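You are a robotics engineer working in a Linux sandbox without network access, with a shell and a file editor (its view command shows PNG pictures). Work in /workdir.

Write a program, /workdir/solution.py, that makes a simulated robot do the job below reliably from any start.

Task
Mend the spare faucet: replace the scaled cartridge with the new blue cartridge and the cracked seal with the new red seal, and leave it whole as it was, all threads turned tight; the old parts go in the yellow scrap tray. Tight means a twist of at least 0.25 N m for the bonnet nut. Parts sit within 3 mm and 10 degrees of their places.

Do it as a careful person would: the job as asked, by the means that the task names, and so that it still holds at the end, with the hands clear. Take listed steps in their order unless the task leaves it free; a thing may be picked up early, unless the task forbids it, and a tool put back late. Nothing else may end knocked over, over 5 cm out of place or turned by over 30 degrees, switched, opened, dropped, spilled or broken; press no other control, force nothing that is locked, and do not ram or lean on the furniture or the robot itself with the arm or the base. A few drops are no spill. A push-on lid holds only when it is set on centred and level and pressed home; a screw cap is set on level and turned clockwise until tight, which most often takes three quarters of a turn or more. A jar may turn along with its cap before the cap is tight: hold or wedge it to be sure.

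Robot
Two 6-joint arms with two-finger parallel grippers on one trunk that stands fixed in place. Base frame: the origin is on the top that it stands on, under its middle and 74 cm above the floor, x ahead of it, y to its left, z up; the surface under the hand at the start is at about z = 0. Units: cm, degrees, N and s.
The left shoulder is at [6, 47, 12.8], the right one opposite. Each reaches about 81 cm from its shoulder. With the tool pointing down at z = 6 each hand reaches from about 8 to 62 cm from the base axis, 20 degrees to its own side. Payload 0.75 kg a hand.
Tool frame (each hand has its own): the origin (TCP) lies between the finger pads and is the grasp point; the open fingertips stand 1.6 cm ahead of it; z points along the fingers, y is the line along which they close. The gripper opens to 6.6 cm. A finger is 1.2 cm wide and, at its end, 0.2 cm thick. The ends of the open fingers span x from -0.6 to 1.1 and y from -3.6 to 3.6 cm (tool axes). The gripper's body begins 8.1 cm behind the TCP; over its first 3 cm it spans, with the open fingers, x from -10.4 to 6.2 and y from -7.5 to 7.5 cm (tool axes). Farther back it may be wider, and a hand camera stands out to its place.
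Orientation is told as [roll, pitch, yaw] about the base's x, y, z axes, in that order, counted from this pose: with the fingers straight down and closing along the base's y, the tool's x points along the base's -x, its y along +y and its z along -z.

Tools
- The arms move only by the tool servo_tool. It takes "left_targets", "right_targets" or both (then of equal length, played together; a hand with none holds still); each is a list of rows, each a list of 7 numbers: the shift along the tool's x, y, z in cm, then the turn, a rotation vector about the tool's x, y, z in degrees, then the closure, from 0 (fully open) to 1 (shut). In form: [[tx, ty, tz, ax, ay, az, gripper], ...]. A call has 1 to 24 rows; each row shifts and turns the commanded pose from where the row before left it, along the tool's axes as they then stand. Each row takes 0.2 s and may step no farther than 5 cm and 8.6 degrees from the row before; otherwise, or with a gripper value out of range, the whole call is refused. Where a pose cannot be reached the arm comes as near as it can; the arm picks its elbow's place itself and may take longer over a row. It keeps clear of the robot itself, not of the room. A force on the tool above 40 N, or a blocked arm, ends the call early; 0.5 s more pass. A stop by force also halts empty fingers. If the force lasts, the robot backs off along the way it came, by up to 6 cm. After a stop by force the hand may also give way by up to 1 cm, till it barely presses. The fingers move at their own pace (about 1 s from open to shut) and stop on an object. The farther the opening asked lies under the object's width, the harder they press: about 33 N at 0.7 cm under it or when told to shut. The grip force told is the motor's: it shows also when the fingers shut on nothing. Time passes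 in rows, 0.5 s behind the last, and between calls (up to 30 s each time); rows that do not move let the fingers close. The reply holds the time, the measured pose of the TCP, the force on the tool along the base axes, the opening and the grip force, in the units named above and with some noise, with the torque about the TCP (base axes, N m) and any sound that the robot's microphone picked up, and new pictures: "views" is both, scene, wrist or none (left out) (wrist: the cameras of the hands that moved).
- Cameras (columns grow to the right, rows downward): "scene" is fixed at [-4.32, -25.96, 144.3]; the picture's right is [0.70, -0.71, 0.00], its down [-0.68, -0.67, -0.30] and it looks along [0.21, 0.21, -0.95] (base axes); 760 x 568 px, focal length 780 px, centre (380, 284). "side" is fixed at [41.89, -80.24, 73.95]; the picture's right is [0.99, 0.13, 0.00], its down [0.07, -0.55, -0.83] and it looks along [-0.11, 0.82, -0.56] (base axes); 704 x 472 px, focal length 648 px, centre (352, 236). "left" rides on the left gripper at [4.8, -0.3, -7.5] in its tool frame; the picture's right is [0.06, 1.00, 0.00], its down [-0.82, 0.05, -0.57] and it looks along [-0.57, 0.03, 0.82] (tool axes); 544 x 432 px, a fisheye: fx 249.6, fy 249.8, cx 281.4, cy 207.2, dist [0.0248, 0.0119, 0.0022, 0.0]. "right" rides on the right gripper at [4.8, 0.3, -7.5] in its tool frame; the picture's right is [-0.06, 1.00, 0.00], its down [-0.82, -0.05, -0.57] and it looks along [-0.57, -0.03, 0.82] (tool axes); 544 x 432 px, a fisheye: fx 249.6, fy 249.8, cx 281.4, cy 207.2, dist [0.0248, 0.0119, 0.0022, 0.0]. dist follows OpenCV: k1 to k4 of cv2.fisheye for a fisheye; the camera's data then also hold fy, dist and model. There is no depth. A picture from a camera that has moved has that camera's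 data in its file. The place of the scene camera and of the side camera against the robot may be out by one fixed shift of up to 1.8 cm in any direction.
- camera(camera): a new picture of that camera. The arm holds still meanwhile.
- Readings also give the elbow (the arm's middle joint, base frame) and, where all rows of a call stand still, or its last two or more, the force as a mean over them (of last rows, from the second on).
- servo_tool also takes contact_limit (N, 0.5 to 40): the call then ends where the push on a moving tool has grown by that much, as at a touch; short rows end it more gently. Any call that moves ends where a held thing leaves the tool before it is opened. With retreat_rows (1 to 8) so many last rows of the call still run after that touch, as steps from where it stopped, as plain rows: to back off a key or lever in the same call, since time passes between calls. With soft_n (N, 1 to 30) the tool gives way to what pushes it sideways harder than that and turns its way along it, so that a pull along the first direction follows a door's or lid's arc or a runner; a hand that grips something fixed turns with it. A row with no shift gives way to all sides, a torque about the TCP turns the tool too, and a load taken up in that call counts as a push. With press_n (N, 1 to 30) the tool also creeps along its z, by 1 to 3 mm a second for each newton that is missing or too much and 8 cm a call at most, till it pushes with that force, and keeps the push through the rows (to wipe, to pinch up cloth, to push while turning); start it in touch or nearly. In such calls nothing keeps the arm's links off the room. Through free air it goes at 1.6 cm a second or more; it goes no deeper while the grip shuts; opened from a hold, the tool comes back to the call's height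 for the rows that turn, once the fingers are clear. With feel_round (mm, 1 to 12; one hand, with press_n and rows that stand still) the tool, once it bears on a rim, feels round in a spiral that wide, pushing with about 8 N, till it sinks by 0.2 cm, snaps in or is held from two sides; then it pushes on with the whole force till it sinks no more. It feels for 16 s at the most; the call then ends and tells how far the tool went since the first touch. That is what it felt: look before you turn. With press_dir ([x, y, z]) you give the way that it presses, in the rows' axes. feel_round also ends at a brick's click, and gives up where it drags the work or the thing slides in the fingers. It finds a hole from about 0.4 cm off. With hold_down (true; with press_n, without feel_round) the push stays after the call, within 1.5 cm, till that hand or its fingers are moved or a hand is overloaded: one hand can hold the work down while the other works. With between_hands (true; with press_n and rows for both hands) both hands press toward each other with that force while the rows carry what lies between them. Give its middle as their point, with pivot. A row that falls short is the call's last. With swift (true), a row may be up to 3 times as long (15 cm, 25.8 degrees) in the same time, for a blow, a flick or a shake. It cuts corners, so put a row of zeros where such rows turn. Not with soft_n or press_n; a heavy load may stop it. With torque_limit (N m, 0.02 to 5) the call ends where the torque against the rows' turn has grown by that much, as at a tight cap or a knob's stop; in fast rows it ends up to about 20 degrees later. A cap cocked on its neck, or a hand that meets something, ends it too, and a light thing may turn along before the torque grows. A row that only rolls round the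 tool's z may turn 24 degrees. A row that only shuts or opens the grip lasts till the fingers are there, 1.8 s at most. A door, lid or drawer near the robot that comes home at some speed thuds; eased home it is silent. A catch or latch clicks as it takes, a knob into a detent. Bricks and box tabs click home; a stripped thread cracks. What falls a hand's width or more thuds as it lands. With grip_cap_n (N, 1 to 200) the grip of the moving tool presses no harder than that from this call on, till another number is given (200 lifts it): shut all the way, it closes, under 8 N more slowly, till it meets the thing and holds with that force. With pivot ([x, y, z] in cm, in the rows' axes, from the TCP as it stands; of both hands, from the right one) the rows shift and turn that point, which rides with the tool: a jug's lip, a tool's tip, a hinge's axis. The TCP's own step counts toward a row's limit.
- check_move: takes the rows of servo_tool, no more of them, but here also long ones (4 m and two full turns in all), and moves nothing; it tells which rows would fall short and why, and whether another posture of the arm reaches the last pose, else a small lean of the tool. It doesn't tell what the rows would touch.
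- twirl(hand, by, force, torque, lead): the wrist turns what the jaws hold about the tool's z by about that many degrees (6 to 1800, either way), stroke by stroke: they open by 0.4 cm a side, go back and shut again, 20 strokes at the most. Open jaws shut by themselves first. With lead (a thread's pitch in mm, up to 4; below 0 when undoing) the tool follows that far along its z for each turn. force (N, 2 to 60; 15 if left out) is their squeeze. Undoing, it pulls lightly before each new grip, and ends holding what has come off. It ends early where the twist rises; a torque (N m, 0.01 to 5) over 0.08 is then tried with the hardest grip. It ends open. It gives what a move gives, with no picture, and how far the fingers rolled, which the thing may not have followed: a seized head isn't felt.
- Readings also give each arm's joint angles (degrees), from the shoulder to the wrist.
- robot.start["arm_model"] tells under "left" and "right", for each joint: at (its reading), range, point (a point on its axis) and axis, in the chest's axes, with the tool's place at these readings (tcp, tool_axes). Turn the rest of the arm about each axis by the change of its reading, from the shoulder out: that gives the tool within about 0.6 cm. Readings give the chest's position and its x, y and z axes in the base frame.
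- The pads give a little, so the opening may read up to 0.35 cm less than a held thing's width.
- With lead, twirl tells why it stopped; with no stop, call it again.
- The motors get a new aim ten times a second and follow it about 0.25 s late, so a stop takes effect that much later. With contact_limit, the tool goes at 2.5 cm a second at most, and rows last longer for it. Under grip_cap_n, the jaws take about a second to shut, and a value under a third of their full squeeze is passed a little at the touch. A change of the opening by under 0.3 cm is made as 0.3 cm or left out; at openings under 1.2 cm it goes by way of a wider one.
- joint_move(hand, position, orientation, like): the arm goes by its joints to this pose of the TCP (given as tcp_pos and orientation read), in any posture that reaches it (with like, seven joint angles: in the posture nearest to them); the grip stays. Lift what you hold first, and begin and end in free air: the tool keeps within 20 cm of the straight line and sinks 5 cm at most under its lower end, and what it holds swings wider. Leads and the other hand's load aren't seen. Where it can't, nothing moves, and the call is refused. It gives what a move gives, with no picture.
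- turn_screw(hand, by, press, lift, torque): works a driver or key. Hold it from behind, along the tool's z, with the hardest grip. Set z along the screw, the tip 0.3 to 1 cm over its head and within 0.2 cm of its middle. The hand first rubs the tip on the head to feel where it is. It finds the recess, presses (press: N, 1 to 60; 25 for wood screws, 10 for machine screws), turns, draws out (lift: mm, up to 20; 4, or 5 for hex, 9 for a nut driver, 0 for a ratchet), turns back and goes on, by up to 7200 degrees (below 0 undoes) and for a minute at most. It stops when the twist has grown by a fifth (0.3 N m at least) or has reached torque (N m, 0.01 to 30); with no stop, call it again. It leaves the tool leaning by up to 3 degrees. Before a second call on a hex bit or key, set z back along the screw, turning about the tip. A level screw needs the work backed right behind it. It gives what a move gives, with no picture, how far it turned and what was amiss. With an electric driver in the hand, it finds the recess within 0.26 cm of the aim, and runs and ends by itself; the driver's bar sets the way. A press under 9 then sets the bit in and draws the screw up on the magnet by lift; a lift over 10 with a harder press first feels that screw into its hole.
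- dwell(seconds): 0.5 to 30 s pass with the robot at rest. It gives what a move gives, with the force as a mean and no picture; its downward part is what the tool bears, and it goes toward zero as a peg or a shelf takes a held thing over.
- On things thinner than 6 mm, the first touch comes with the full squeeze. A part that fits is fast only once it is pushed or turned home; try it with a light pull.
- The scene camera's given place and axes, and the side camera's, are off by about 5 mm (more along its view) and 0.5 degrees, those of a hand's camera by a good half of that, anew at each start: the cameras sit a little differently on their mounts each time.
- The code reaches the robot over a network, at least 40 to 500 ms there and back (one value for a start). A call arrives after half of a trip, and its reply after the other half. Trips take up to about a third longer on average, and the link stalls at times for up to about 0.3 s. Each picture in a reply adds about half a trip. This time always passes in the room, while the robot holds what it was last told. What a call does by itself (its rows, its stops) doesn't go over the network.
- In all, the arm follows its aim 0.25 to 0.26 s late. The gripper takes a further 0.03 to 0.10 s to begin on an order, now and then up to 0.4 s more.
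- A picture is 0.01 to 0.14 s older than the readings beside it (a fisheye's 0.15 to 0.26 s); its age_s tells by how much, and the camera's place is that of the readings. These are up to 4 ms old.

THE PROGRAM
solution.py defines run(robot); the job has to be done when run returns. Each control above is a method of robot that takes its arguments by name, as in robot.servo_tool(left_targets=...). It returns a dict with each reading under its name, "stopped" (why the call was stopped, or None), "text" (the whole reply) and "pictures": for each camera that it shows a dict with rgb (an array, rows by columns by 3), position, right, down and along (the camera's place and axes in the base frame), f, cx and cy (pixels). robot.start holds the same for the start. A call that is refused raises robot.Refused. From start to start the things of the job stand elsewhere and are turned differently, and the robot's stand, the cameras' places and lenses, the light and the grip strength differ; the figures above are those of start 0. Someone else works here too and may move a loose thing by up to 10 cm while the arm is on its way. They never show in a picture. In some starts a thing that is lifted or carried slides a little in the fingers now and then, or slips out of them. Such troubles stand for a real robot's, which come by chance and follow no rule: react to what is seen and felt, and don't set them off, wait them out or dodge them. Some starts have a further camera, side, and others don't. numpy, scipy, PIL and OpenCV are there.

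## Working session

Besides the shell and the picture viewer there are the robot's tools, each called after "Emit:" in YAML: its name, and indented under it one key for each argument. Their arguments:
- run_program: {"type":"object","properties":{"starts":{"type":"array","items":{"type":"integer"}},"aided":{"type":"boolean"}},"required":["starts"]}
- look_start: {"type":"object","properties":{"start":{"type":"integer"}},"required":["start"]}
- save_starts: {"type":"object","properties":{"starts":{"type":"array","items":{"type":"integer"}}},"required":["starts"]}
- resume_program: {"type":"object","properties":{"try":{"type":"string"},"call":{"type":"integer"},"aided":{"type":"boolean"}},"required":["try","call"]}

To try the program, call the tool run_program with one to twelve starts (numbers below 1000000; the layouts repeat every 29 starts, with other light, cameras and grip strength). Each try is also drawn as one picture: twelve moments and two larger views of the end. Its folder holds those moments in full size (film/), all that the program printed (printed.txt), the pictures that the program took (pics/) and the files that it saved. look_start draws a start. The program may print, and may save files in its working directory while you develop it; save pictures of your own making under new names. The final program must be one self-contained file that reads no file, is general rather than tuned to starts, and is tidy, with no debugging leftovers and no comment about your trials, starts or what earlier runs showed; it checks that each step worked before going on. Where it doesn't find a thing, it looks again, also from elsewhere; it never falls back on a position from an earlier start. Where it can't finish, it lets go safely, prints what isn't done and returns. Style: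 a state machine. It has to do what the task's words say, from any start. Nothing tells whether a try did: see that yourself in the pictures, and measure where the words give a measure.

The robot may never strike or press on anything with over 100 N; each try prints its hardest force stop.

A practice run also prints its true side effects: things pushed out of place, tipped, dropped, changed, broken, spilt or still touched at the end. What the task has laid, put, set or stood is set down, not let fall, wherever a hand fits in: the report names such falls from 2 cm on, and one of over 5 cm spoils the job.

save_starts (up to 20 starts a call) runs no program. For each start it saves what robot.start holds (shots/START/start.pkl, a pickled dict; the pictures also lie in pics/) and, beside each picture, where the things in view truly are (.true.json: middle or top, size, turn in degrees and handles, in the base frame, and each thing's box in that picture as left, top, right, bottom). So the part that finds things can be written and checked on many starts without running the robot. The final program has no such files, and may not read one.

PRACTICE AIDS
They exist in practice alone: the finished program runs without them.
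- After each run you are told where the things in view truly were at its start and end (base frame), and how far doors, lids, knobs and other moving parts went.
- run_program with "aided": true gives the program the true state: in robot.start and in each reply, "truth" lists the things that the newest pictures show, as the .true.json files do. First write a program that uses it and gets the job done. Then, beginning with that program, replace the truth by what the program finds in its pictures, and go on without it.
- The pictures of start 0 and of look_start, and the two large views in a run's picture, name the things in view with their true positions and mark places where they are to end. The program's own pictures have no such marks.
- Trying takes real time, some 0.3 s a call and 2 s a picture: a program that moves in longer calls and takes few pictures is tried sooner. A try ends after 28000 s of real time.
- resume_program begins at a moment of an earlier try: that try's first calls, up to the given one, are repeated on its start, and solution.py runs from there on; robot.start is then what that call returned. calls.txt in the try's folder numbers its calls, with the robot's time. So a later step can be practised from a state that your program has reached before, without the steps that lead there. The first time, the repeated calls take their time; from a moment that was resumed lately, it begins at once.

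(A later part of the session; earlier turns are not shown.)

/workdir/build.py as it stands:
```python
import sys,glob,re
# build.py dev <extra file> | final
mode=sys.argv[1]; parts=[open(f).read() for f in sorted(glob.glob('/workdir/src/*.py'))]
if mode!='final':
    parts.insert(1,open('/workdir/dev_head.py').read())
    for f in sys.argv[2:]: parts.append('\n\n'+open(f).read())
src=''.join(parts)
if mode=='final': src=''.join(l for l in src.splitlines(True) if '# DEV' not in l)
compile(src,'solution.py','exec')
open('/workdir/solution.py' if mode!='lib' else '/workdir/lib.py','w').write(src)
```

Emit:
run_program:
  starts: [290,291,292,293,294,296,299,300,303,304,307,310]
  aided: true

```text
start 290: the program ran to its end; ended at 727 s after 434 calls; force stops 1, the hardest at 49 N; side effects: none; picture: runs/019_start290/film.png
truly, at the start (base frame, cm): new blue cartridge middle [25.0, -24.6, 3.8], turned 138.0 degrees; new red seal middle [30.5, -14.0, 1.9], turned 90.0 degrees; faucet dome middle [34.5, 10.0, 12.0], turned -90.0 degrees; spare faucet lever middle [31.3, 10.0, 15.8], turned -90.0 degrees; yellow scrap tray inside top [42.5, 30.5, 1.3], turned 90.0 degrees; blue t-shirt middle [33.3, -50.6, 3.2], its own corners (two of the hem, then the upper outer ends) [[25.4, -51.0, 0.1], [32.6, -50.2, 0.1], [38.2, -60.4, 0.1], [27.8, -42.9, 0.1]], the middle of its top edge [41.7, -52.9, 0.5], 21% lying open; spare faucet body middle [33.0, 10.0, 6.1], turned -90.0 degrees; faucet parts board middle [36.5, 10.0, 1.2], turned -90.0 degrees; yellow scrap tray middle [42.5, 30.5, 2.2], turned -90.0 degrees; faucet leaflet middle [62.7, 10.2, 13.3], turned -86.0 degrees
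truly, at the end (base frame, cm): new blue cartridge middle [34.7, 10.0, 12.2], turned -90.0 degrees; new red seal middle [34.6, 10.0, 12.5], turned 87.0 degrees; faucet dome middle [34.6, 10.0, 12.0], turned -95.0 degrees; spare faucet lever middle [31.4, 10.0, 15.8], turned -90.0 degrees; scaled cartridge middle [41.1, 34.0, 5.1], turned -20.0 degrees; cracked seal middle [43.6, 30.1, 1.5], turned -53.0 degrees; yellow scrap tray inside top [42.6, 30.4, 1.3], turned 90.0 degrees; blue t-shirt middle [33.3, -50.6, 3.2], its own corners (two of the hem, then the upper outer ends) [[25.4, -51.0, 0.1], [32.6, -50.2, 0.1], [38.2, -60.4, 0.1], [27.8, -42.9, 0.1]], the middle of its top edge [41.7, -52.9, 0.5], 21% lying open; dental floss pack middle [40.5, 52.0, 1.2], turned -98.0 degrees; yellow scrap tray middle [42.6, 30.4, 2.2], turned -90.0 degrees; spare faucet body middle [33.1, 10.0, 6.1], turned -90.0 degrees; faucet parts board middle [36.5, 10.0, 1.2], turned -90.0 degrees
take the lever off: the lever slipped from the hand
take the lever off: the left hand was held up on its way
scrap the cracked seal: the cracked seal slipped from the hand
The faucet is mended.

start 291: the program ran to its end; ended at 534 s after 333 calls; force stops 0; side effects: none; picture: runs/019_start291/film.png
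truly, at the start (base frame, cm): new blue cartridge middle [37.5, -10.9, 4.7], turned 28.0 degrees; new red seal middle [25.5, -24.0, 1.9], turned 90.0 degrees; faucet dome middle [29.5, 0.0, 12.0], turned -90.0 degrees; spare faucet lever middle [26.3, 0.0, 15.8], turned -90.0 degrees; yellow scrap tray inside top [37.5, 20.5, 1.3], turned 90.0 degrees; spare faucet body middle [28.0, 0.0, 6.1], turned -90.0 degrees; yellow scrap tray middle [37.5, 20.5, 2.2], turned -90.0 degrees; faucet parts board middle [31.5, 0.0, 1.2], turned -90.0 degrees; faucet leaflet middle [58.5, 0.1, 13.3], turned -90.0 degrees; dental floss pack middle [35.5, 42.0, 1.2], turned -98.0 degrees
truly, at the end (base frame, cm): new blue cartridge middle [29.7, -0.1, 12.2], turned -90.0 degrees; new red seal middle [29.6, 0.0, 12.5], turned 93.0 degrees; faucet dome middle [29.5, -0.1, 12.0], turned -97.0 degrees; spare faucet lever middle [26.4, -0.1, 15.8], turned -90.0 degrees; scaled cartridge middle [37.0, 22.5, 5.1], turned -38.0 degrees; cracked seal middle [38.9, 18.8, 1.5], turned -70.0 degrees; yellow scrap tray inside top [37.5, 20.5, 1.3], turned 90.0 degrees; dental floss pack middle [35.5, 42.0, 1.2], turned -98.0 degrees; blue t-shirt middle [28.3, -60.6, 3.2], its own corners (two of the hem, then the upper outer ends) [[20.4, -61.0, 0.1], [27.6, -60.2, 0.1], [33.3, -70.4, 0.1], [22.8, -52.9, 0.1]], the middle of its top edge [36.7, -62.8, 0.5], 21% lying open; yellow scrap tray middle [37.5, 20.5, 2.2], turned -90.0 degrees
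take the dome off: the dome slipped from the hand
The faucet is mended.

start 292: the program ran to its end; ended at 651 s after 355 calls; force stops 0; side effects: none; picture: runs/019_start292/film.png
truly, at the start (base frame, cm): new blue cartridge middle [36.6, -20.6, 4.7], turned -109.0 degrees; new red seal middle [30.5, -29.0, 1.9], turned 90.0 degrees; faucet dome middle [34.5, -5.0, 12.0], turned -90.0 degrees; spare faucet lever middle [31.3, -5.0, 15.8], turned -90.0 degrees; yellow scrap tray inside top [42.5, 15.5, 1.3], turned 90.0 degrees; spare faucet body middle [33.0, -5.0, 6.1], turned -90.0 degrees; faucet parts board middle [36.5, -5.0, 1.2], turned -90.0 degrees; yellow scrap tray middle [42.5, 15.5, 2.2], turned -90.0 degrees; faucet leaflet middle [61.8, -5.2, 13.3], turned -91.0 degrees; dental floss pack middle [40.5, 37.0, 1.2], turned -98.0 degrees
truly, at the end (base frame, cm): new blue cartridge middle [34.8, -5.0, 12.2], turned -90.0 degrees; new red seal middle [34.6, -4.9, 12.5], turned 88.0 degrees; faucet dome middle [34.6, -5.0, 12.0], turned -91.0 degrees; spare faucet lever middle [31.4, -5.0, 15.8], turned -89.0 degrees; scaled cartridge middle [44.0, 18.8, 5.1], turned -34.0 degrees; cracked seal middle [40.8, 15.8, 1.5], turned -70.0 degrees; yellow scrap tray inside top [42.6, 15.5, 1.3], turned 90.0 degrees; dental floss pack middle [40.5, 37.0, 1.2], turned -98.0 degrees; blue t-shirt middle [33.3, -65.6, 3.2], its own corners (two of the hem, then the upper outer ends) [[25.4, -66.0, 0.1], [32.6, -65.2, 0.1], [38.2, -75.4, 0.1], [27.8, -57.9, 0.1]], the middle of its top edge [41.7, -67.9, 0.5], 21% lying open; yellow scrap tray middle [42.6, 15.5, 2.2], turned -90.0 degrees; spare faucet body middle [33.1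, -5.0, 6.1], turned -90.0 degrees
take the nut off: the bonnet nut slipped from the hand
scrap the cracked seal: the cracked seal slipped from the hand
The faucet is mended.

start 293: the program ran to its end; ended at 714 s after 364 calls; force stops 0; side effects: none; picture: runs/019_start293/film.png
truly, at the start (base frame, cm): new blue cartridge middle [39.5, -7.1, 4.7], turned -151.0 degrees; new red seal middle [30.5, -19.0, 1.9], turned 90.0 degrees; faucet dome middle [34.5, 5.0, 12.0], turned -90.0 degrees; spare faucet lever middle [31.3, 5.0, 15.8], turned -90.0 degrees; scaled cartridge middle [34.7, 5.0, 12.2], turned -90.0 degrees; yellow scrap tray inside top [42.5, 25.5, 1.3], turned 90.0 degrees; blue t-shirt middle [33.3, -55.6, 3.2], its own corners (two of the hem, then the upper outer ends) [[25.4, -56.0, 0.1], [32.6, -55.2, 0.1], [38.2, -65.4, 0.1], [27.8, -47.9, 0.1]], the middle of its top edge [41.7, -57.9, 0.5], 21% lying open; spare faucet body middle [33.0, 5.0, 6.1], turned -90.0 degrees; yellow scrap tray middle [42.5, 25.5, 2.2], turned -90.0 degrees; faucet parts board middle [36.5, 5.0, 1.2], turned -90.0 degrees; dental floss pack middle [40.5, 47.0, 1.2], turned -98.0 degrees
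truly, at the end (base frame, cm): new blue cartridge middle [34.7, 4.9, 12.2], turned -90.0 degrees; new red seal middle [34.6, 5.0, 12.5], turned 90.0 degrees; faucet dome middle [34.6, 4.9, 12.0], turned -89.0 degrees; spare faucet lever middle [31.4, 5.0, 15.8], turned -91.0 degrees; scaled cartridge middle [42.2, 22.9, 5.1], turned -33.0 degrees; cracked seal middle [43.9, 27.7, 1.5], turned 3.0 degrees; yellow scrap tray inside top [42.7, 25.4, 1.3], turned 90.0 degrees; blue t-shirt middle [33.3, -55.6, 3.2], its own corners (two of the hem, then the upper outer ends) [[25.4, -56.0, 0.1], [32.6, -55.2, 0.1], [38.2, -65.4, 0.1], [27.8, -47.9, 0.1]], the middle of its top edge [41.7, -57.9, 0.5], 21% lying open; dental floss pack middle [40.5, 47.0, 1.2], turned -98.0 degrees; yellow scrap tray middle [42.7, 25.4, 2.2], turned -90.0 degrees
scrap the cracked seal: the cracked seal slipped from the hand
The faucet is mended.

start 294: the program ran to its end; ended at 678 s after 409 calls; force stops 0; side effects: none; picture: runs/019_start294/film.png
truly, at the start (base frame, cm): new blue cartridge middle [17.6, -18.0, 1.4], turned 84.0 degrees; new red seal middle [30.5, -19.0, 1.9], turned 90.0 degrees; faucet dome middle [34.5, 5.0, 12.0], turned -90.0 degrees; spare faucet lever middle [31.3, 5.0, 15.8], turned -90.0 degrees; yellow scrap tray inside top [42.5, 25.5, 1.3], turned 90.0 degrees; spare faucet body middle [33.0, 5.0, 6.1], turned -90.0 degrees; faucet parts board middle [36.5, 5.0, 1.2], turned -90.0 degrees; yellow scrap tray middle [42.5, 25.5, 2.2], turned -90.0 degrees; faucet leaflet middle [61.3, 5.6, 13.3], turned -90.0 degrees
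truly, at the end (base frame, cm): new blue cartridge middle [34.8, 5.0, 12.2], turned -89.0 degrees; new red seal middle [34.7, 5.1, 12.5], turned 90.0 degrees; faucet dome middle [34.6, 5.0, 12.0], turned -95.0 degrees; spare faucet lever middle [31.4, 4.9, 15.8], turned -89.0 degrees; scaled cartridge middle [43.8, 24.0, 3.1], turned 14.0 degrees; cracked seal middle [44.5, 25.4, 1.5], turned -54.0 degrees; yellow scrap tray inside top [42.6, 25.5, 1.3], turned 90.0 degrees; blue t-shirt middle [33.3, -55.6, 3.2], its own corners (two of the hem, then the upper outer ends) [[25.4, -56.0, 0.1], [32.6, -55.2, 0.1], [38.3, -65.4, 0.1], [27.8, -47.9, 0.1]], the middle of its top edge [41.7, -57.8, 0.5], 21% lying open; dental floss pack middle [40.5, 47.0, 1.2], turned -98.0 degrees; yellow scrap tray middle [42.6, 25.5, 2.2], turned -90.0 degrees
scrap the scaled cartridge: the scaled cartridge slipped from the hand
scrap the scaled cartridge: the scaled cartridge was missed
The faucet is mended.

start 296: the program ran to its end; ended at 620 s after 358 calls; force stops 0; side effects: none; picture: runs/019_start296/film.png
truly, at the start (base frame, cm): new blue cartridge middle [21.8, -4.6, 4.7], turned -80.0 degrees; new red seal middle [25.5, -14.0, 1.9], turned 90.0 degrees; faucet dome middle [29.5, 10.0, 12.0], turned -90.0 degrees; spare faucet lever middle [26.3, 10.0, 15.8], turned -90.0 degrees; scaled cartridge middle [29.7, 10.0, 12.2], turned -90.0 degrees; yellow scrap tray inside top [37.5, 30.5, 1.3], turned 90.0 degrees; blue t-shirt middle [28.3, -50.6, 3.2], its own corners (two of the hem, then the upper outer ends) [[20.4, -51.0, 0.1], [27.6, -50.2, 0.1], [33.2, -60.4, 0.1], [22.8, -42.9, 0.1]], the middle of its top edge [36.7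, -52.9, 0.5], 21% lying open; yellow scrap tray middle [37.5, 30.5, 2.2], turned -90.0 degrees; spare faucet body middle [28.0, 10.0, 6.1], turned -90.0 degrees; faucet parts board middle [31.5, 10.0, 1.2], turned -90.0 degrees; dental floss pack middle [35.5, 52.0, 1.2], turned -98.0 degrees; faucet leaflet middle [58.5, 9.7, 13.3], turned -92.0 degrees
truly, at the end (base frame, cm): new blue cartridge middle [29.7, 10.0, 12.2], turned -89.0 degrees; new red seal middle [29.6, 10.0, 12.5], turned 94.0 degrees; faucet dome middle [29.6, 10.0, 12.0], turned -91.0 degrees; spare faucet lever middle [26.4, 9.9, 15.8], turned -89.0 degrees; scaled cartridge middle [36.1, 32.8, 5.1], turned -25.0 degrees; cracked seal middle [39.0, 29.9, 1.5], turned -65.0 degrees; yellow scrap tray inside top [37.6, 30.5, 1.3], turned 90.0 degrees; blue t-shirt middle [28.3, -50.6, 3.2], its own corners (two of the hem, then the upper outer ends) [[20.4, -51.0, 0.1], [27.6, -50.2, 0.1], [33.2, -60.4, 0.1], [22.8, -42.9, 0.1]], the middle of its top edge [36.7, -52.9, 0.5], 21% lying open; dental floss pack middle [35.5, 52.0, 1.2], turned -98.0 degrees; yellow scrap tray middle [37.6, 30.5, 2.2], turned -90.0 degrees; spare faucet body middle [28.1, 10.0, 6.1], turned -90.0 degrees; faucet parts board middle [31.5, 10.0, 1.2], turned -90.0 degrees
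fit the new cartridge: the new cartridge slipped from the hand
The faucet is mended.

start 299: the program ran to its end; ended at 712 s after 372 calls; force stops 0; side effects: none; picture: runs/019_start299/film.png
truly, at the start (base frame, cm): new blue cartridge middle [20.3, -13.7, 4.7], turned 95.0 degrees; new red seal middle [25.5, -24.0, 1.9], turned 90.0 degrees; faucet dome middle [29.5, 0.0, 12.0], turned -90.0 degrees; spare faucet lever middle [26.3, 0.0, 15.8], turned -90.0 degrees; yellow scrap tray inside top [37.5, 20.5, 1.3], turned 90.0 degrees; spare faucet body middle [28.0, 0.0, 6.1], turned -90.0 degrees; faucet parts board middle [31.5, 0.0, 1.2], turned -90.0 degrees; yellow scrap tray middle [37.5, 20.5, 2.2], turned -90.0 degrees; faucet leaflet middle [57.5, 1.3, 13.3], turned -89.0 degrees; dental floss pack middle [35.5, 42.0, 1.2], turned -98.0 degrees
truly, at the end (base frame, cm): new blue cartridge middle [29.8, -0.1, 12.2], turned -90.0 degrees; new red seal middle [29.7, 0.0, 12.5], turned 65.0 degrees; faucet dome middle [29.6, -0.1, 12.0], turned -90.0 degrees; spare faucet lever middle [26.4, -0.1, 15.8], turned -90.0 degrees; scaled cartridge middle [39.5, 24.2, 5.1], turned -34.0 degrees; cracked seal middle [37.9, 19.9, 1.5], turned -40.0 degrees; yellow scrap tray inside top [37.6, 20.4, 1.3], turned 90.0 degrees; dental floss pack middle [35.5, 42.0, 1.2], turned -98.0 degrees; blue t-shirt middle [28.3, -60.6, 3.2], its own corners (two of the hem, then the upper outer ends) [[20.4, -61.0, 0.1], [27.6, -60.2, 0.1], [33.3, -70.4, 0.1], [22.8, -52.9, 0.1]], the middle of its top edge [36.7, -62.8, 0.5], 21% lying open; yellow scrap tray middle [37.6, 20.4, 2.2], turned -90.0 degrees
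fit the new seal: the new seal slipped from the hand
The faucet is mended.

start 300: the program ran to its end; ended at 618 s after 362 calls; force stops 0; side effects: none; picture: runs/019_start300/film.png
truly, at the start (base frame, cm): new blue cartridge middle [29.9, -16.7, 4.7], turned 99.0 degrees; new red seal middle [25.5, -24.0, 1.9], turned 90.0 degrees; faucet dome middle [29.5, 0.0, 12.0], turned -90.0 degrees; spare faucet lever middle [26.3, 0.0, 15.8], turned -90.0 degrees; yellow scrap tray inside top [37.5, 20.5, 1.3], turned 90.0 degrees; spare faucet body middle [28.0, 0.0, 6.1], turned -90.0 degrees; faucet parts board middle [31.5, 0.0, 1.2], turned -90.0 degrees; yellow scrap tray middle [37.5, 20.5, 2.2], turned -90.0 degrees; faucet leaflet middle [56.7, 3.6, 13.3], turned -91.0 degrees; dental floss pack middle [35.5, 42.0, 1.2], turned -98.0 degrees
truly, at the end (base frame, cm): new blue cartridge middle [29.7, -0.1, 12.2], turned -89.0 degrees; new red seal middle [29.5, -0.1, 12.5], turned 93.0 degrees; faucet dome middle [29.6, -0.1, 12.0], turned -89.0 degrees; spare faucet lever middle [26.4, -0.1, 15.8], turned -89.0 degrees; scaled cartridge middle [40.1, 24.0, 5.1], turned -35.0 degrees; cracked seal middle [38.1, 19.7, 1.5], turned -40.0 degrees; yellow scrap tray inside top [37.6, 20.5, 1.3], turned 90.0 degrees; dental floss pack middle [35.5, 42.0, 1.2], turned -98.0 degrees; blue t-shirt middle [28.3, -60.6, 3.2], its own corners (two of the hem, then the upper outer ends) [[20.4, -61.0, 0.1], [27.6, -60.2, 0.1], [33.3, -70.4, 0.1], [22.8, -52.9, 0.1]], the middle of its top edge [36.7, -62.8, 0.5], 21% lying open; yellow scrap tray middle [37.6, 20.5, 2.2], turned -90.0 degrees
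put the nut on: the bonnet nut slipped from the hand
The faucet is mended.

start 303: the program ran to its end; ended at 594 s after 379 calls; force stops 0; side effects: none; picture: runs/019_start303/film.png
truly, at the start (base frame, cm): new blue cartridge middle [14.7, -23.7, 3.8], turned 158.0 degrees; new red seal middle [30.5, -29.0, 1.9], turned 90.0 degrees; faucet dome middle [34.5, -5.0, 12.0], turned -90.0 degrees; spare faucet lever middle [31.4, -5.0, 15.8], turned -90.0 degrees; yellow scrap tray inside top [42.5, 15.5, 1.3], turned 90.0 degrees; spare faucet body middle [33.0, -5.0, 6.1], turned -90.0 degrees; faucet parts board middle [36.5, -5.0, 1.2], turned -90.0 degrees; yellow scrap tray middle [42.5, 15.5, 2.2], turned -90.0 degrees; faucet leaflet middle [62.8, -1.5, 13.3], turned -93.0 degrees; dental floss pack middle [40.5, 37.0, 1.2], turned -98.0 degrees
truly, at the end (base frame, cm): new blue cartridge middle [34.8, -4.8, 12.2], turned -92.0 degrees; faucet dome middle [34.6, -4.9, 12.0], turned -124.0 degrees; spare faucet lever middle [31.5, -4.7, 15.8], turned -92.0 degrees; scaled cartridge middle [40.8, 19.0, 5.1], turned -39.0 degrees; cracked seal middle [43.7, 15.9, 1.5], turned -7.0 degrees; yellow scrap tray inside top [42.6, 15.6, 1.3], turned 90.0 degrees; dental floss pack middle [40.5, 37.0, 1.2], turned -98.0 degrees; blue t-shirt middle [33.3, -65.6, 3.2], its own corners (two of the hem, then the upper outer ends) [[25.4, -66.0, 0.1], [32.6, -65.2, 0.1], [38.3, -75.4, 0.1], [27.8, -57.9, 0.1]], the middle of its top edge [41.7, -67.8, 0.5], 21% lying open; yellow scrap tray middle [42.6, 15.6, 2.2], turned -90.0 degrees; spare faucet body middle [33.1, -4.9, 6.1], turned -90.0 degrees
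take the dome off: the dome slipped from the hand
put the dome on: the dome slipped from the hand
The faucet is mended.

start 304: the program ran to its end; ended at 732 s after 358 calls; force stops 0; side effects: none; picture: runs/019_start304/film.png
truly, at the start (base frame, cm): new blue cartridge middle [25.4, -9.3, 4.7], turned -29.0 degrees; new red seal middle [30.5, -19.0, 1.9], turned 90.0 degrees; faucet dome middle [34.5, 5.0, 12.0], turned -90.0 degrees; spare faucet lever middle [31.3, 5.0, 15.8], turned -90.0 degrees; yellow scrap tray inside top [42.5, 25.5, 1.3], turned 90.0 degrees; spare faucet body middle [33.0, 5.0, 6.1], turned -90.0 degrees; faucet parts board middle [36.5, 5.0, 1.2], turned -90.0 degrees; yellow scrap tray middle [42.5, 25.5, 2.2], turned -90.0 degrees; faucet leaflet middle [63.9, 5.4, 13.3], turned -88.0 degrees
truly, at the end (base frame, cm): new blue cartridge middle [34.8, 5.1, 12.2], turned -88.0 degrees; new red seal middle [34.6, 5.1, 12.5], turned 90.0 degrees; faucet dome middle [34.6, 5.1, 12.0], turned -90.0 degrees; spare faucet lever middle [36.6, 18.4, 1.7], turned -131.0 degrees; scaled cartridge middle [41.1, 29.1, 5.1], turned -28.0 degrees; cracked seal middle [44.0, 25.1, 1.5], turned -60.0 degrees; yellow scrap tray inside top [42.6, 25.5, 1.3], turned 90.0 degrees; blue t-shirt middle [33.3, -55.6, 3.2], its own corners (two of the hem, then the upper outer ends) [[25.4, -56.0, 0.1], [32.6, -55.2, 0.1], [38.2, -65.4, 0.1], [27.8, -47.9, 0.1]], the middle of its top edge [41.7, -57.9, 0.5], 21% lying open; dental floss pack middle [40.5, 47.0, 1.2], turned -98.0 degrees; yellow scrap tray middle [42.6, 25.5, 2.2], turned -90.0 degrees; spare faucet body middle [33.1, 5.1, 6.1], turned -90.0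 degrees
put the lever on: the lever slipped from the hand
put the lever on: the lever slipped from the hand
put the lever on: the left hand cannot get at the lever
put the lever on: the right hand cannot get at the lever
put the lever on: the left hand cannot get at the lever
put the lever on: the right hand cannot get at the lever
put the lever on: the left hand cannot get at the lever
put the lever on: the right hand cannot get at the lever
put the lever on: the left hand cannot get at the lever
put the lever on: the right hand cannot get at the lever
Not done: put the lever on; check the work

start 307: the program ran to its end; ended at 577 s after 365 calls; force stops 0; side effects: none; picture: runs/019_start307/film.png
truly, at the start (base frame, cm): new blue cartridge middle [29.9, -25.1, 4.7], turned 95.0 degrees; new red seal middle [25.5, -24.0, 1.9], turned 90.0 degrees; faucet dome middle [29.5, 0.0, 12.0], turned -90.0 degrees; spare faucet lever middle [26.3, 0.0, 15.8], turned -90.0 degrees; yellow scrap tray inside top [37.5, 20.5, 1.3], turned 90.0 degrees; spare faucet body middle [28.0, 0.0, 6.1], turned -90.0 degrees; yellow scrap tray middle [37.5, 20.5, 2.2], turned -90.0 degrees; faucet parts board middle [31.5, 0.0, 1.2], turned -90.0 degrees; faucet leaflet middle [57.7, 3.7, 13.3], turned -94.0 degrees; dental floss pack middle [35.5, 42.0, 1.2], turned -98.0 degrees
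truly, at the end (base frame, cm): new blue cartridge middle [29.7, 0.0, 12.2], turned -90.0 degrees; new red seal middle [29.6, 0.0, 12.5], turned 154.0 degrees; faucet dome middle [29.5, 0.0, 12.0], turned -89.0 degrees; spare faucet lever middle [26.4, 0.0, 15.8], turned -89.0 degrees; scaled cartridge middle [37.2, 23.3, 5.1], turned -37.0 degrees; cracked seal middle [38.8, 19.0, 1.5], turned -71.0 degrees; yellow scrap tray inside top [37.6, 20.5, 1.3], turned 90.0 degrees; dental floss pack middle [35.5, 42.0, 1.2], turned -98.0 degrees; blue t-shirt middle [28.3, -60.6, 3.2], its own corners (two of the hem, then the upper outer ends) [[20.4, -61.0, 0.1], [27.6, -60.2, 0.1], [33.2, -70.4, 0.1], [22.8, -52.9, 0.1]], the middle of its top edge [36.7, -62.9, 0.5], 21% lying open; yellow scrap tray middle [37.6, 20.5, 2.2], turned -90.0 degrees
fit the new seal: the new seal slipped from the hand
The faucet is mended.

start 310: the program ran to its end; ended at 562 s after 371 calls; force stops 0; side effects: none; picture: runs/019_start310/film.png
truly, at the start (base frame, cm): new blue cartridge middle [27.9, -12.2, 4.7], turned -26.0 degrees; new red seal middle [25.5, -24.0, 1.9], turned 90.0 degrees; faucet dome middle [29.5, 0.0, 12.0], turned -90.0 degrees; spare faucet lever middle [26.3, 0.0, 15.8], turned -90.0 degrees; yellow scrap tray inside top [37.5, 20.5, 1.3], turned 90.0 degrees; spare faucet body middle [28.0, 0.0, 6.1], turned -90.0 degrees; faucet parts board middle [31.5, 0.0, 1.2], turned -90.0 degrees; yellow scrap tray middle [37.5, 20.5, 2.2], turned -90.0 degrees; faucet leaflet middle [59.2, 3.9, 13.3], turned -89.0 degrees; dental floss pack middle [35.5, 42.0, 1.2], turned -98.0 degrees
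truly, at the end (base frame, cm): new blue cartridge middle [29.7, 0.0, 12.2], turned -88.0 degrees; new red seal middle [29.5, 0.0, 12.5], turned 89.0 degrees; faucet dome middle [29.5, -0.1, 12.0], turned -88.0 degrees; spare faucet lever middle [26.4, -0.1, 15.8], turned -90.0 degrees; scaled cartridge middle [36.9, 23.1, 5.1], turned -38.0 degrees; cracked seal middle [39.1, 18.8, 1.5], turned 124.0 degrees; yellow scrap tray inside top [37.5, 20.4, 1.3], turned 90.0 degrees; dental floss pack middle [35.5, 42.0, 1.2], turned -98.0 degrees; blue t-shirt middle [28.3, -60.6, 3.2], its own corners (two of the hem, then the upper outer ends) [[20.4, -61.0, 0.1], [27.6, -60.2, 0.1], [33.2, -70.4, 0.1], [22.8, -52.9, 0.1]], the middle of its top edge [36.7, -62.9, 0.5], 21% lying open; yellow scrap tray middle [37.5, 20.4, 2.2], turned -90.0 degrees
scrap the cracked seal: the cracked seal slipped from the hand
The faucet is mended.
```

```bash
cd /workdir; cat sec.sh; for s in 290 291 292 293 294 296 299 300 303 304 307 310; do echo "--- $s"; grep -hE "FELL|TROUBLE|TEXT" runs/019_start$s/dbg.txt | grep -vE "snap|pop'\]" | cut -c1-200 | head -14; done
```

```text
sec () 
{ 
    awk -v s="$2" -v n="$3" '/^######/{on=($2==s && (n==0 || $3==n))} on' runs/$1/dbg.txt | grep -v "marks\|check \|mount" | cut -c1-${4:-190}
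}
--- 290
FELL ('lever', 'lever_off', 0.6) [-0.65 15.1  15.74] 0.0
TROUBLE lever_off the lever slipped from the hand
   TEXT #60 ['stopped in row 3 (left hand): the force on the tool passed its limit at 49 N (the readings are from after the stop); the commanded pose is now the measured one']
TROUBLE lever_off the left hand was held up on its way
   TEXT #155 ['stopped in row 5 (left hand): the held thing left the tool; the commanded pose is now the measured one']
TROUBLE scrap_seal the cracked seal slipped from the hand
   TEXT #244 ["stopped in row 2 (right hand): the force on the tool changed by as much as was asked; the commanded pose now lies on the row's line, as far along as the tool got"]
   TEXT #342 ['stopped in row 17 (left hand): the torque grew by the amount asked; the commanded pose is now the measured one']
   TEXT #346 ['stopped in row 4 (left hand): the torque grew by the amount asked; the commanded pose is now the measured one']
--- 291
   TEXT #25 ['heard: thud']
FELL ('dome', 'dome_off', 0.7) [11.98 10.15 13.92] 0.0
TROUBLE dome_off the dome slipped from the hand
   TEXT #255 ['stopped in row 19 (left hand): the torque grew by the amount asked; the commanded pose is now the measured one']
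   TEXT #256 ["left hand out of reach, approached as far as the arm can: row 1 (row 1: the arm can't take that pose from this posture; short by 0.0 cm and 3.0 degrees)"]
   TEXT #259 ['stopped in row 4 (left hand): the torque grew by the amount asked; the commanded pose is now the measured one']
--- 292
   TEXT #79 ['heard: thud']
FELL ('bonnet nut', 'nut_off', 0.6) [  1.89 -22.24  19.33] 0.0
TROUBLE nut_off the bonnet nut slipped from the hand
   TEXT #119 ['heard: thud', 'stopped in row 6 (left hand): the held thing left the tool; the commanded pose is now the measured one']
TROUBLE scrap_seal the cracked seal slipped from the hand
   TEXT #275 ['stopped in row 13 (right hand): the torque grew by the amount asked; the commanded pose is now the measured one']
   TEXT #279 ['stopped in row 4 (right hand): the torque grew by the amount asked; the commanded pose is now the measured one']
--- 293
FELL ('cracked seal', 'scrap_seal', 0.5) [ 4.74 15.23 20.02] 0.08
TROUBLE scrap_seal the cracked seal slipped from the hand
   TEXT #279 ['stopped in row 11 (left hand): the torque grew by the amount asked; the commanded pose is now the measured one']
   TEXT #283 ['stopped in row 8 (left hand): the torque grew by the amount asked; the commanded pose is now the measured one']
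   TEXT #347 ['the left tool went since the first touch: [-0.18, 0.2, -1.54]', 'stopped in row 7 (left hand): it sank and bears again, or is held from two sides; the commanded pose is now the measured
--- 294
   TEXT #124 ['heard: thud']
FELL ('scaled cartridge', 'scrap_cartridge', 0.6) [ 4.59 15.88 20.67] 0.0
TROUBLE scrap_cartridge the scaled cartridge slipped from the hand
TROUBLE scrap_cartridge the scaled cartridge was missed
   TEXT #213 ["stopped in row 2 (right hand): the force on the tool changed by as much as was asked; the commanded pose now lies on the row's line, as far along as the tool got"]
   TEXT #214 ["stopped in row 3 (right hand): the force on the tool changed by as much as was asked; the commanded pose now lies on the row's line, as far along as the tool got"]
   TEXT #322 ['stopped in row 12 (left hand): the torque grew by the amount asked; the commanded pose is now the measured one']
   TEXT #326 ['stopped in row 11 (left hand): the torque grew by the amount asked; the commanded pose is now the measured one']
--- 296
FELL ('new cartridge', 'fit_cartridge', 0.35) [ -7.89 -14.95  19.59] 0.0
TROUBLE fit_cartridge the new cartridge slipped from the hand
   TEXT #275 ['stopped in row 11 (left hand): the torque grew by the amount asked; the commanded pose is now the measured one']
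   TEXT #279 ['stopped in row 4 (left hand): the torque grew by the amount asked; the commanded pose is now the measured one']
--- 299
FELL ('new seal', 'fit_seal', 0.5) [ -3.53 -20.22  18.81] 0.0
TROUBLE fit_seal the new seal slipped from the hand
   TEXT #299 ['stopped in row 13 (left hand): the torque grew by the amount asked; the commanded pose is now the measured one']
   TEXT #305 ['stopped in row 4 (left hand): the torque grew by the amount asked; the commanded pose is now the measured one']
--- 300
   TEXT #204 ['heard: thud']
FELL ('bonnet nut', 'nut_on', 0.3) [-0.46 18.32 19.3 ] 0.0
TROUBLE nut_on the bonnet nut slipped from the hand
   TEXT #280 ['stopped in row 12 (left hand): the torque grew by the amount asked; the commanded pose is now the measured one']
   TEXT #284 ['stopped in row 11 (left hand): the torque grew by the amount asked; the commanded pose is now the measured one']
--- 303
   TEXT #25 ['heard: pop', 'stopped in row 5 (right hand): the held thing left the tool; the commanded pose is now the measured one']
TROUBLE dome_off the dome slipped from the hand
   TEXT #106 ['stopped in row 1 (left hand): the held thing left the tool; the commanded pose is now the measured one']
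   TEXT #293 ['stopped in row 14 (right hand): the torque grew by the amount asked; the commanded pose is now the measured one']
   TEXT #297 ['stopped in row 6 (right hand): the torque grew by the amount asked; the commanded pose is now the measured one']
   TEXT #308 ['heard: thud']
FELL ('dome', 'dome_on', 0.25) [ 12.36 -25.25  17.16] 0.0
TROUBLE dome_on the dome slipped from the hand
   TEXT #362 ['the right tool went since the first touch: [0.25, 0.0, -0.65]', 'stopped in row 7 (right hand): it sank and bears again, or is held from two sides; the commanded pose is now the measure
--- 304
   TEXT #161 ["stopped in row 3 (right hand): the force on the tool changed by as much as was asked; the commanded pose now lies on the row's line, as far along as the tool got"]
   TEXT #162 ["stopped in row 3 (right hand): the force on the tool changed by as much as was asked; the commanded pose now lies on the row's line, as far along as the tool got"]
   TEXT #254 ['stopped in row 12 (left hand): the torque grew by the amount asked; the commanded pose is now the measured one']
   TEXT #258 ['stopped in row 4 (left hand): the torque grew by the amount asked; the commanded pose is now the measured one']
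   TEXT #302 ['heard: thud']
FELL ('lever', 'lever_on', 0.4) [-3.85  9.72 18.86] 0.0
TROUBLE lever_on the lever slipped from the hand
   TEXT #317 ['stopped in row 4 (left hand): the held thing left the tool; the commanded pose is now the measured one']
TROUBLE lever_on the lever slipped from the hand
TROUBLE lever_on the left hand cannot get at the lever
TROUBLE lever_on the right hand cannot get at the lever
TROUBLE lever_on the left hand cannot get at the lever
TROUBLE lever_on the right hand cannot get at the lever
TROUBLE lever_on the left hand cannot get at the lever
--- 307
FELL ('new seal', 'fit_seal', 0.15) [ -3.87 -24.03  10.96] 0.08
TROUBLE fit_seal the new seal slipped from the hand
   TEXT #277 ['stopped in row 13 (left hand): the torque grew by the amount asked; the commanded pose is now the measured one']
   TEXT #282 ['stopped in row 4 (left hand): the torque grew by the amount asked; the commanded pose is now the measured one']
--- 310
FELL ('cracked seal', 'scrap_seal', 0.15) [ 1.21  3.32 18.68] 0.0
TROUBLE scrap_seal the cracked seal slipped from the hand
   TEXT #281 ['stopped in row 14 (left hand): the torque grew by the amount asked; the commanded pose is now the measured one']
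   TEXT #285 ['stopped in row 5 (left hand): the torque grew by the amount asked; the commanded pose is now the measured one']
```

```bash
cd /workdir; . ./sec.sh; sec 019_start304 lever_on 1 170 | cut -c1-170; sec 019_start304 lever_on 2 170;  sec 019_start304 lever_on 3 170
```

```text
###### lever_on 1 t 533.5 #295
  chose 0 of 1 room 2.2 twist 37
  loose lever 0.65 [-4.19 11.32  1.02] -79/11 moved [-0.04  0.01 -0.15] T [-4.2  11.51 -0.4 ] -79/11
  loose lever 0.62 [-4.16 11.44  1.11] -79/10 moved [0.03 0.12 0.09] T [-4.2  11.51 -0.4 ] -79/11
  settle [-0.01  0.07  0.04] [-0.2  -0.15 -0.06]
  settled [-0.01  0.07  0.04]
== seized lever t 541.4 #300 l [-4.19 11.66  3.21] h-79 l30 w 2.69 F [-3.7, 2.3, 0.0] 0.16
  held lever 0.59 [-4.2  11.22  4.11] tilt 11.6 slid [-0.06 -0.   -0.04] T [-4.19 11.43  2.5 ] -77/12
   TEXT #302 ['heard: thud']
FELL ('lever', 'lever_on', 0.4) [-3.85  9.72 18.86] 0.0
TROUBLE lever_on the lever slipped from the hand
###### lever_on 2 t 547.9 #302
== find lever t 549.5 #303 l [-3.89  9.7  18.83] h-61 l22 w 4.06 F [-1.4, 1.1, 0.4] -0.03
  chose 0 of 45 room 8.4 twist 0
  SEARCH lever 4 1 0.36 [-2.33 10.77  4.51] -130/79 1 T [-1.63  7.4  -0.4 ] -72/35
  chose 1 of 45 room 3.8 twist 40
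  SEARCH lever 4 2 0.34 [-2.52 10.58  4.78] -235/142 1 T [-1.63  7.4  -0.4 ] -72/35
  chose 0 of 45 room 6.7 twist 72
  SEARCH lever 4 3 0.38 [-2.56 10.5   4.66] -238/143 1 T [-1.63  7.4  -0.4 ] -72/35
  chose 7 of 20 room 1.6 twist 9
  loose lever 0.43 [-2.09  9.3   7.35] -241/143 moved [-0.   -0.21 -0.01] T [-1.63  7.4  -0.4 ] -72/35
  loose lever 0.46 [-2.08  9.32  7.28] -241/143 moved [ 0.01  0.02 -0.07] T [-1.63  7.4  -0.4 ] -72/35
  settle [-0.07  0.14 -0.12] [-0.14  0.15  0.22]
  settle [-0.14  0.12 -0.08] [-0.15  0.12 -0.18]
  settle [ 0.01  0.07 -0.07] [-0.32 -0.17  0.04]
  settled [ 0.01  0.07 -0.07]
== seized lever t 583.0 #316 l [-1.72  8.73  7.17] h-61 l29 w 2.78 F [2.2, -2.4, -0.3] 0.08
   TEXT #317 ['stopped in row 4 (left hand): the held thing left the tool; the commanded pose is now the measured one']
TROUBLE lever_on the lever slipped from the hand
###### lever_on 3 t 584.9 #317
== find lever t 586.6 #318 l [-1.49  8.48  9.78] h-61 l29 w 4.13 F [-1.5, 1.1, -1.1] -0.04
  chose 0 of 45 room 7.3 twist 0
  SEARCH lever 4 1 0.53 [ 2.41 13.03  2.12] -41/11 0 T [ 4.48 11.23 -0.4 ] -41/11
  chose 1 of 45 room 3.2 twist 40
  SEARCH lever 4 2 0.54 [ 2.56 13.02  2.  ] -42/11 0 T [ 4.48 11.23 -0.4 ] -41/11
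TROUBLE lever_on the left hand cannot get at the lever
```

```bash
cd /workdir; cat lg.py v1.py; python3 build.py lib; python3 v1.py 019_start304 548 600 6
```

```text
"""loader for the new log format"""
import pickle, numpy as np, sys
np.set_printoptions(precision=2, suppress=True, linewidth=220)
def load(run):
    return pickle.load(open(f"/workdir/runs/{run}/log.pkl","rb"))
def section(log, name, nth=1):
    out, on, k = [], False, 0
    for e in log:
        if e[0]=="note" and e[1].startswith("state "):
            on = False
            if e[1]=="state "+name:
                k += 1; on = (k==nth or nth==0)
        if on: out.append(e)
    return out
def looks(log):
    state=""
    for e in log:
        if e[0]=="note" and e[1].startswith("state "): state=e[1][6:]
        if e[0]=="look": yield state, e[1], e[2], e[3]
def sheet(items, cols=3, scale=1.0, name="pics/m.png"):
    import cv2
    ims=[]
    for tag,rgb in items:
        im=cv2.resize(np.ascontiguousarray(np.asarray(rgb,np.uint8)[...,::-1]),None,fx=scale,fy=scale,interpolation=cv2.INTER_AREA if scale<1 else cv2.INTER_CUBIC)
        cv2.putText(im,tag,(3,14),0,0.45,(255,0,255),1); ims.append(im)
    while len(ims)%cols: ims.append(np.zeros_like(ims[0]))
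    cv2.imwrite("/workdir/"+name,np.vstack([np.hstack(ims[k:k+cols]) for k in range(0,len(ims),cols)]))
def bench_at(info):
    import lib
    b=lib.Bench(); b.faucet=lib.Pose(*info["faucet"])
    for p in b.parts:
        w,pose=info["parts"][p.name]; p.where,p.pose=w,(lib.Pose(*pose) if pose else None)
    return b
def view_at(pic,info):
    import lib
    v=lib.View(pic); v.mask_hand(lib.Pose(*info["mount"]),info["w"]); v.pose=lib.Pose(*info["camera"]); v.marks=info["marks"]; return v
from lg import *
import sys
run=sys.argv[1]; a,b=float(sys.argv[2]),float(sys.argv[3]); n=int(sys.argv[4]) if len(sys.argv)>4 else 9
st,log=load(run)
items=[("t%.0f %s"%(i["t"],s),p["rgb"]) for state,s,p,i in looks(log) if a<=i["t"]<=b][:n]
sheet(items,3,0.9)
```

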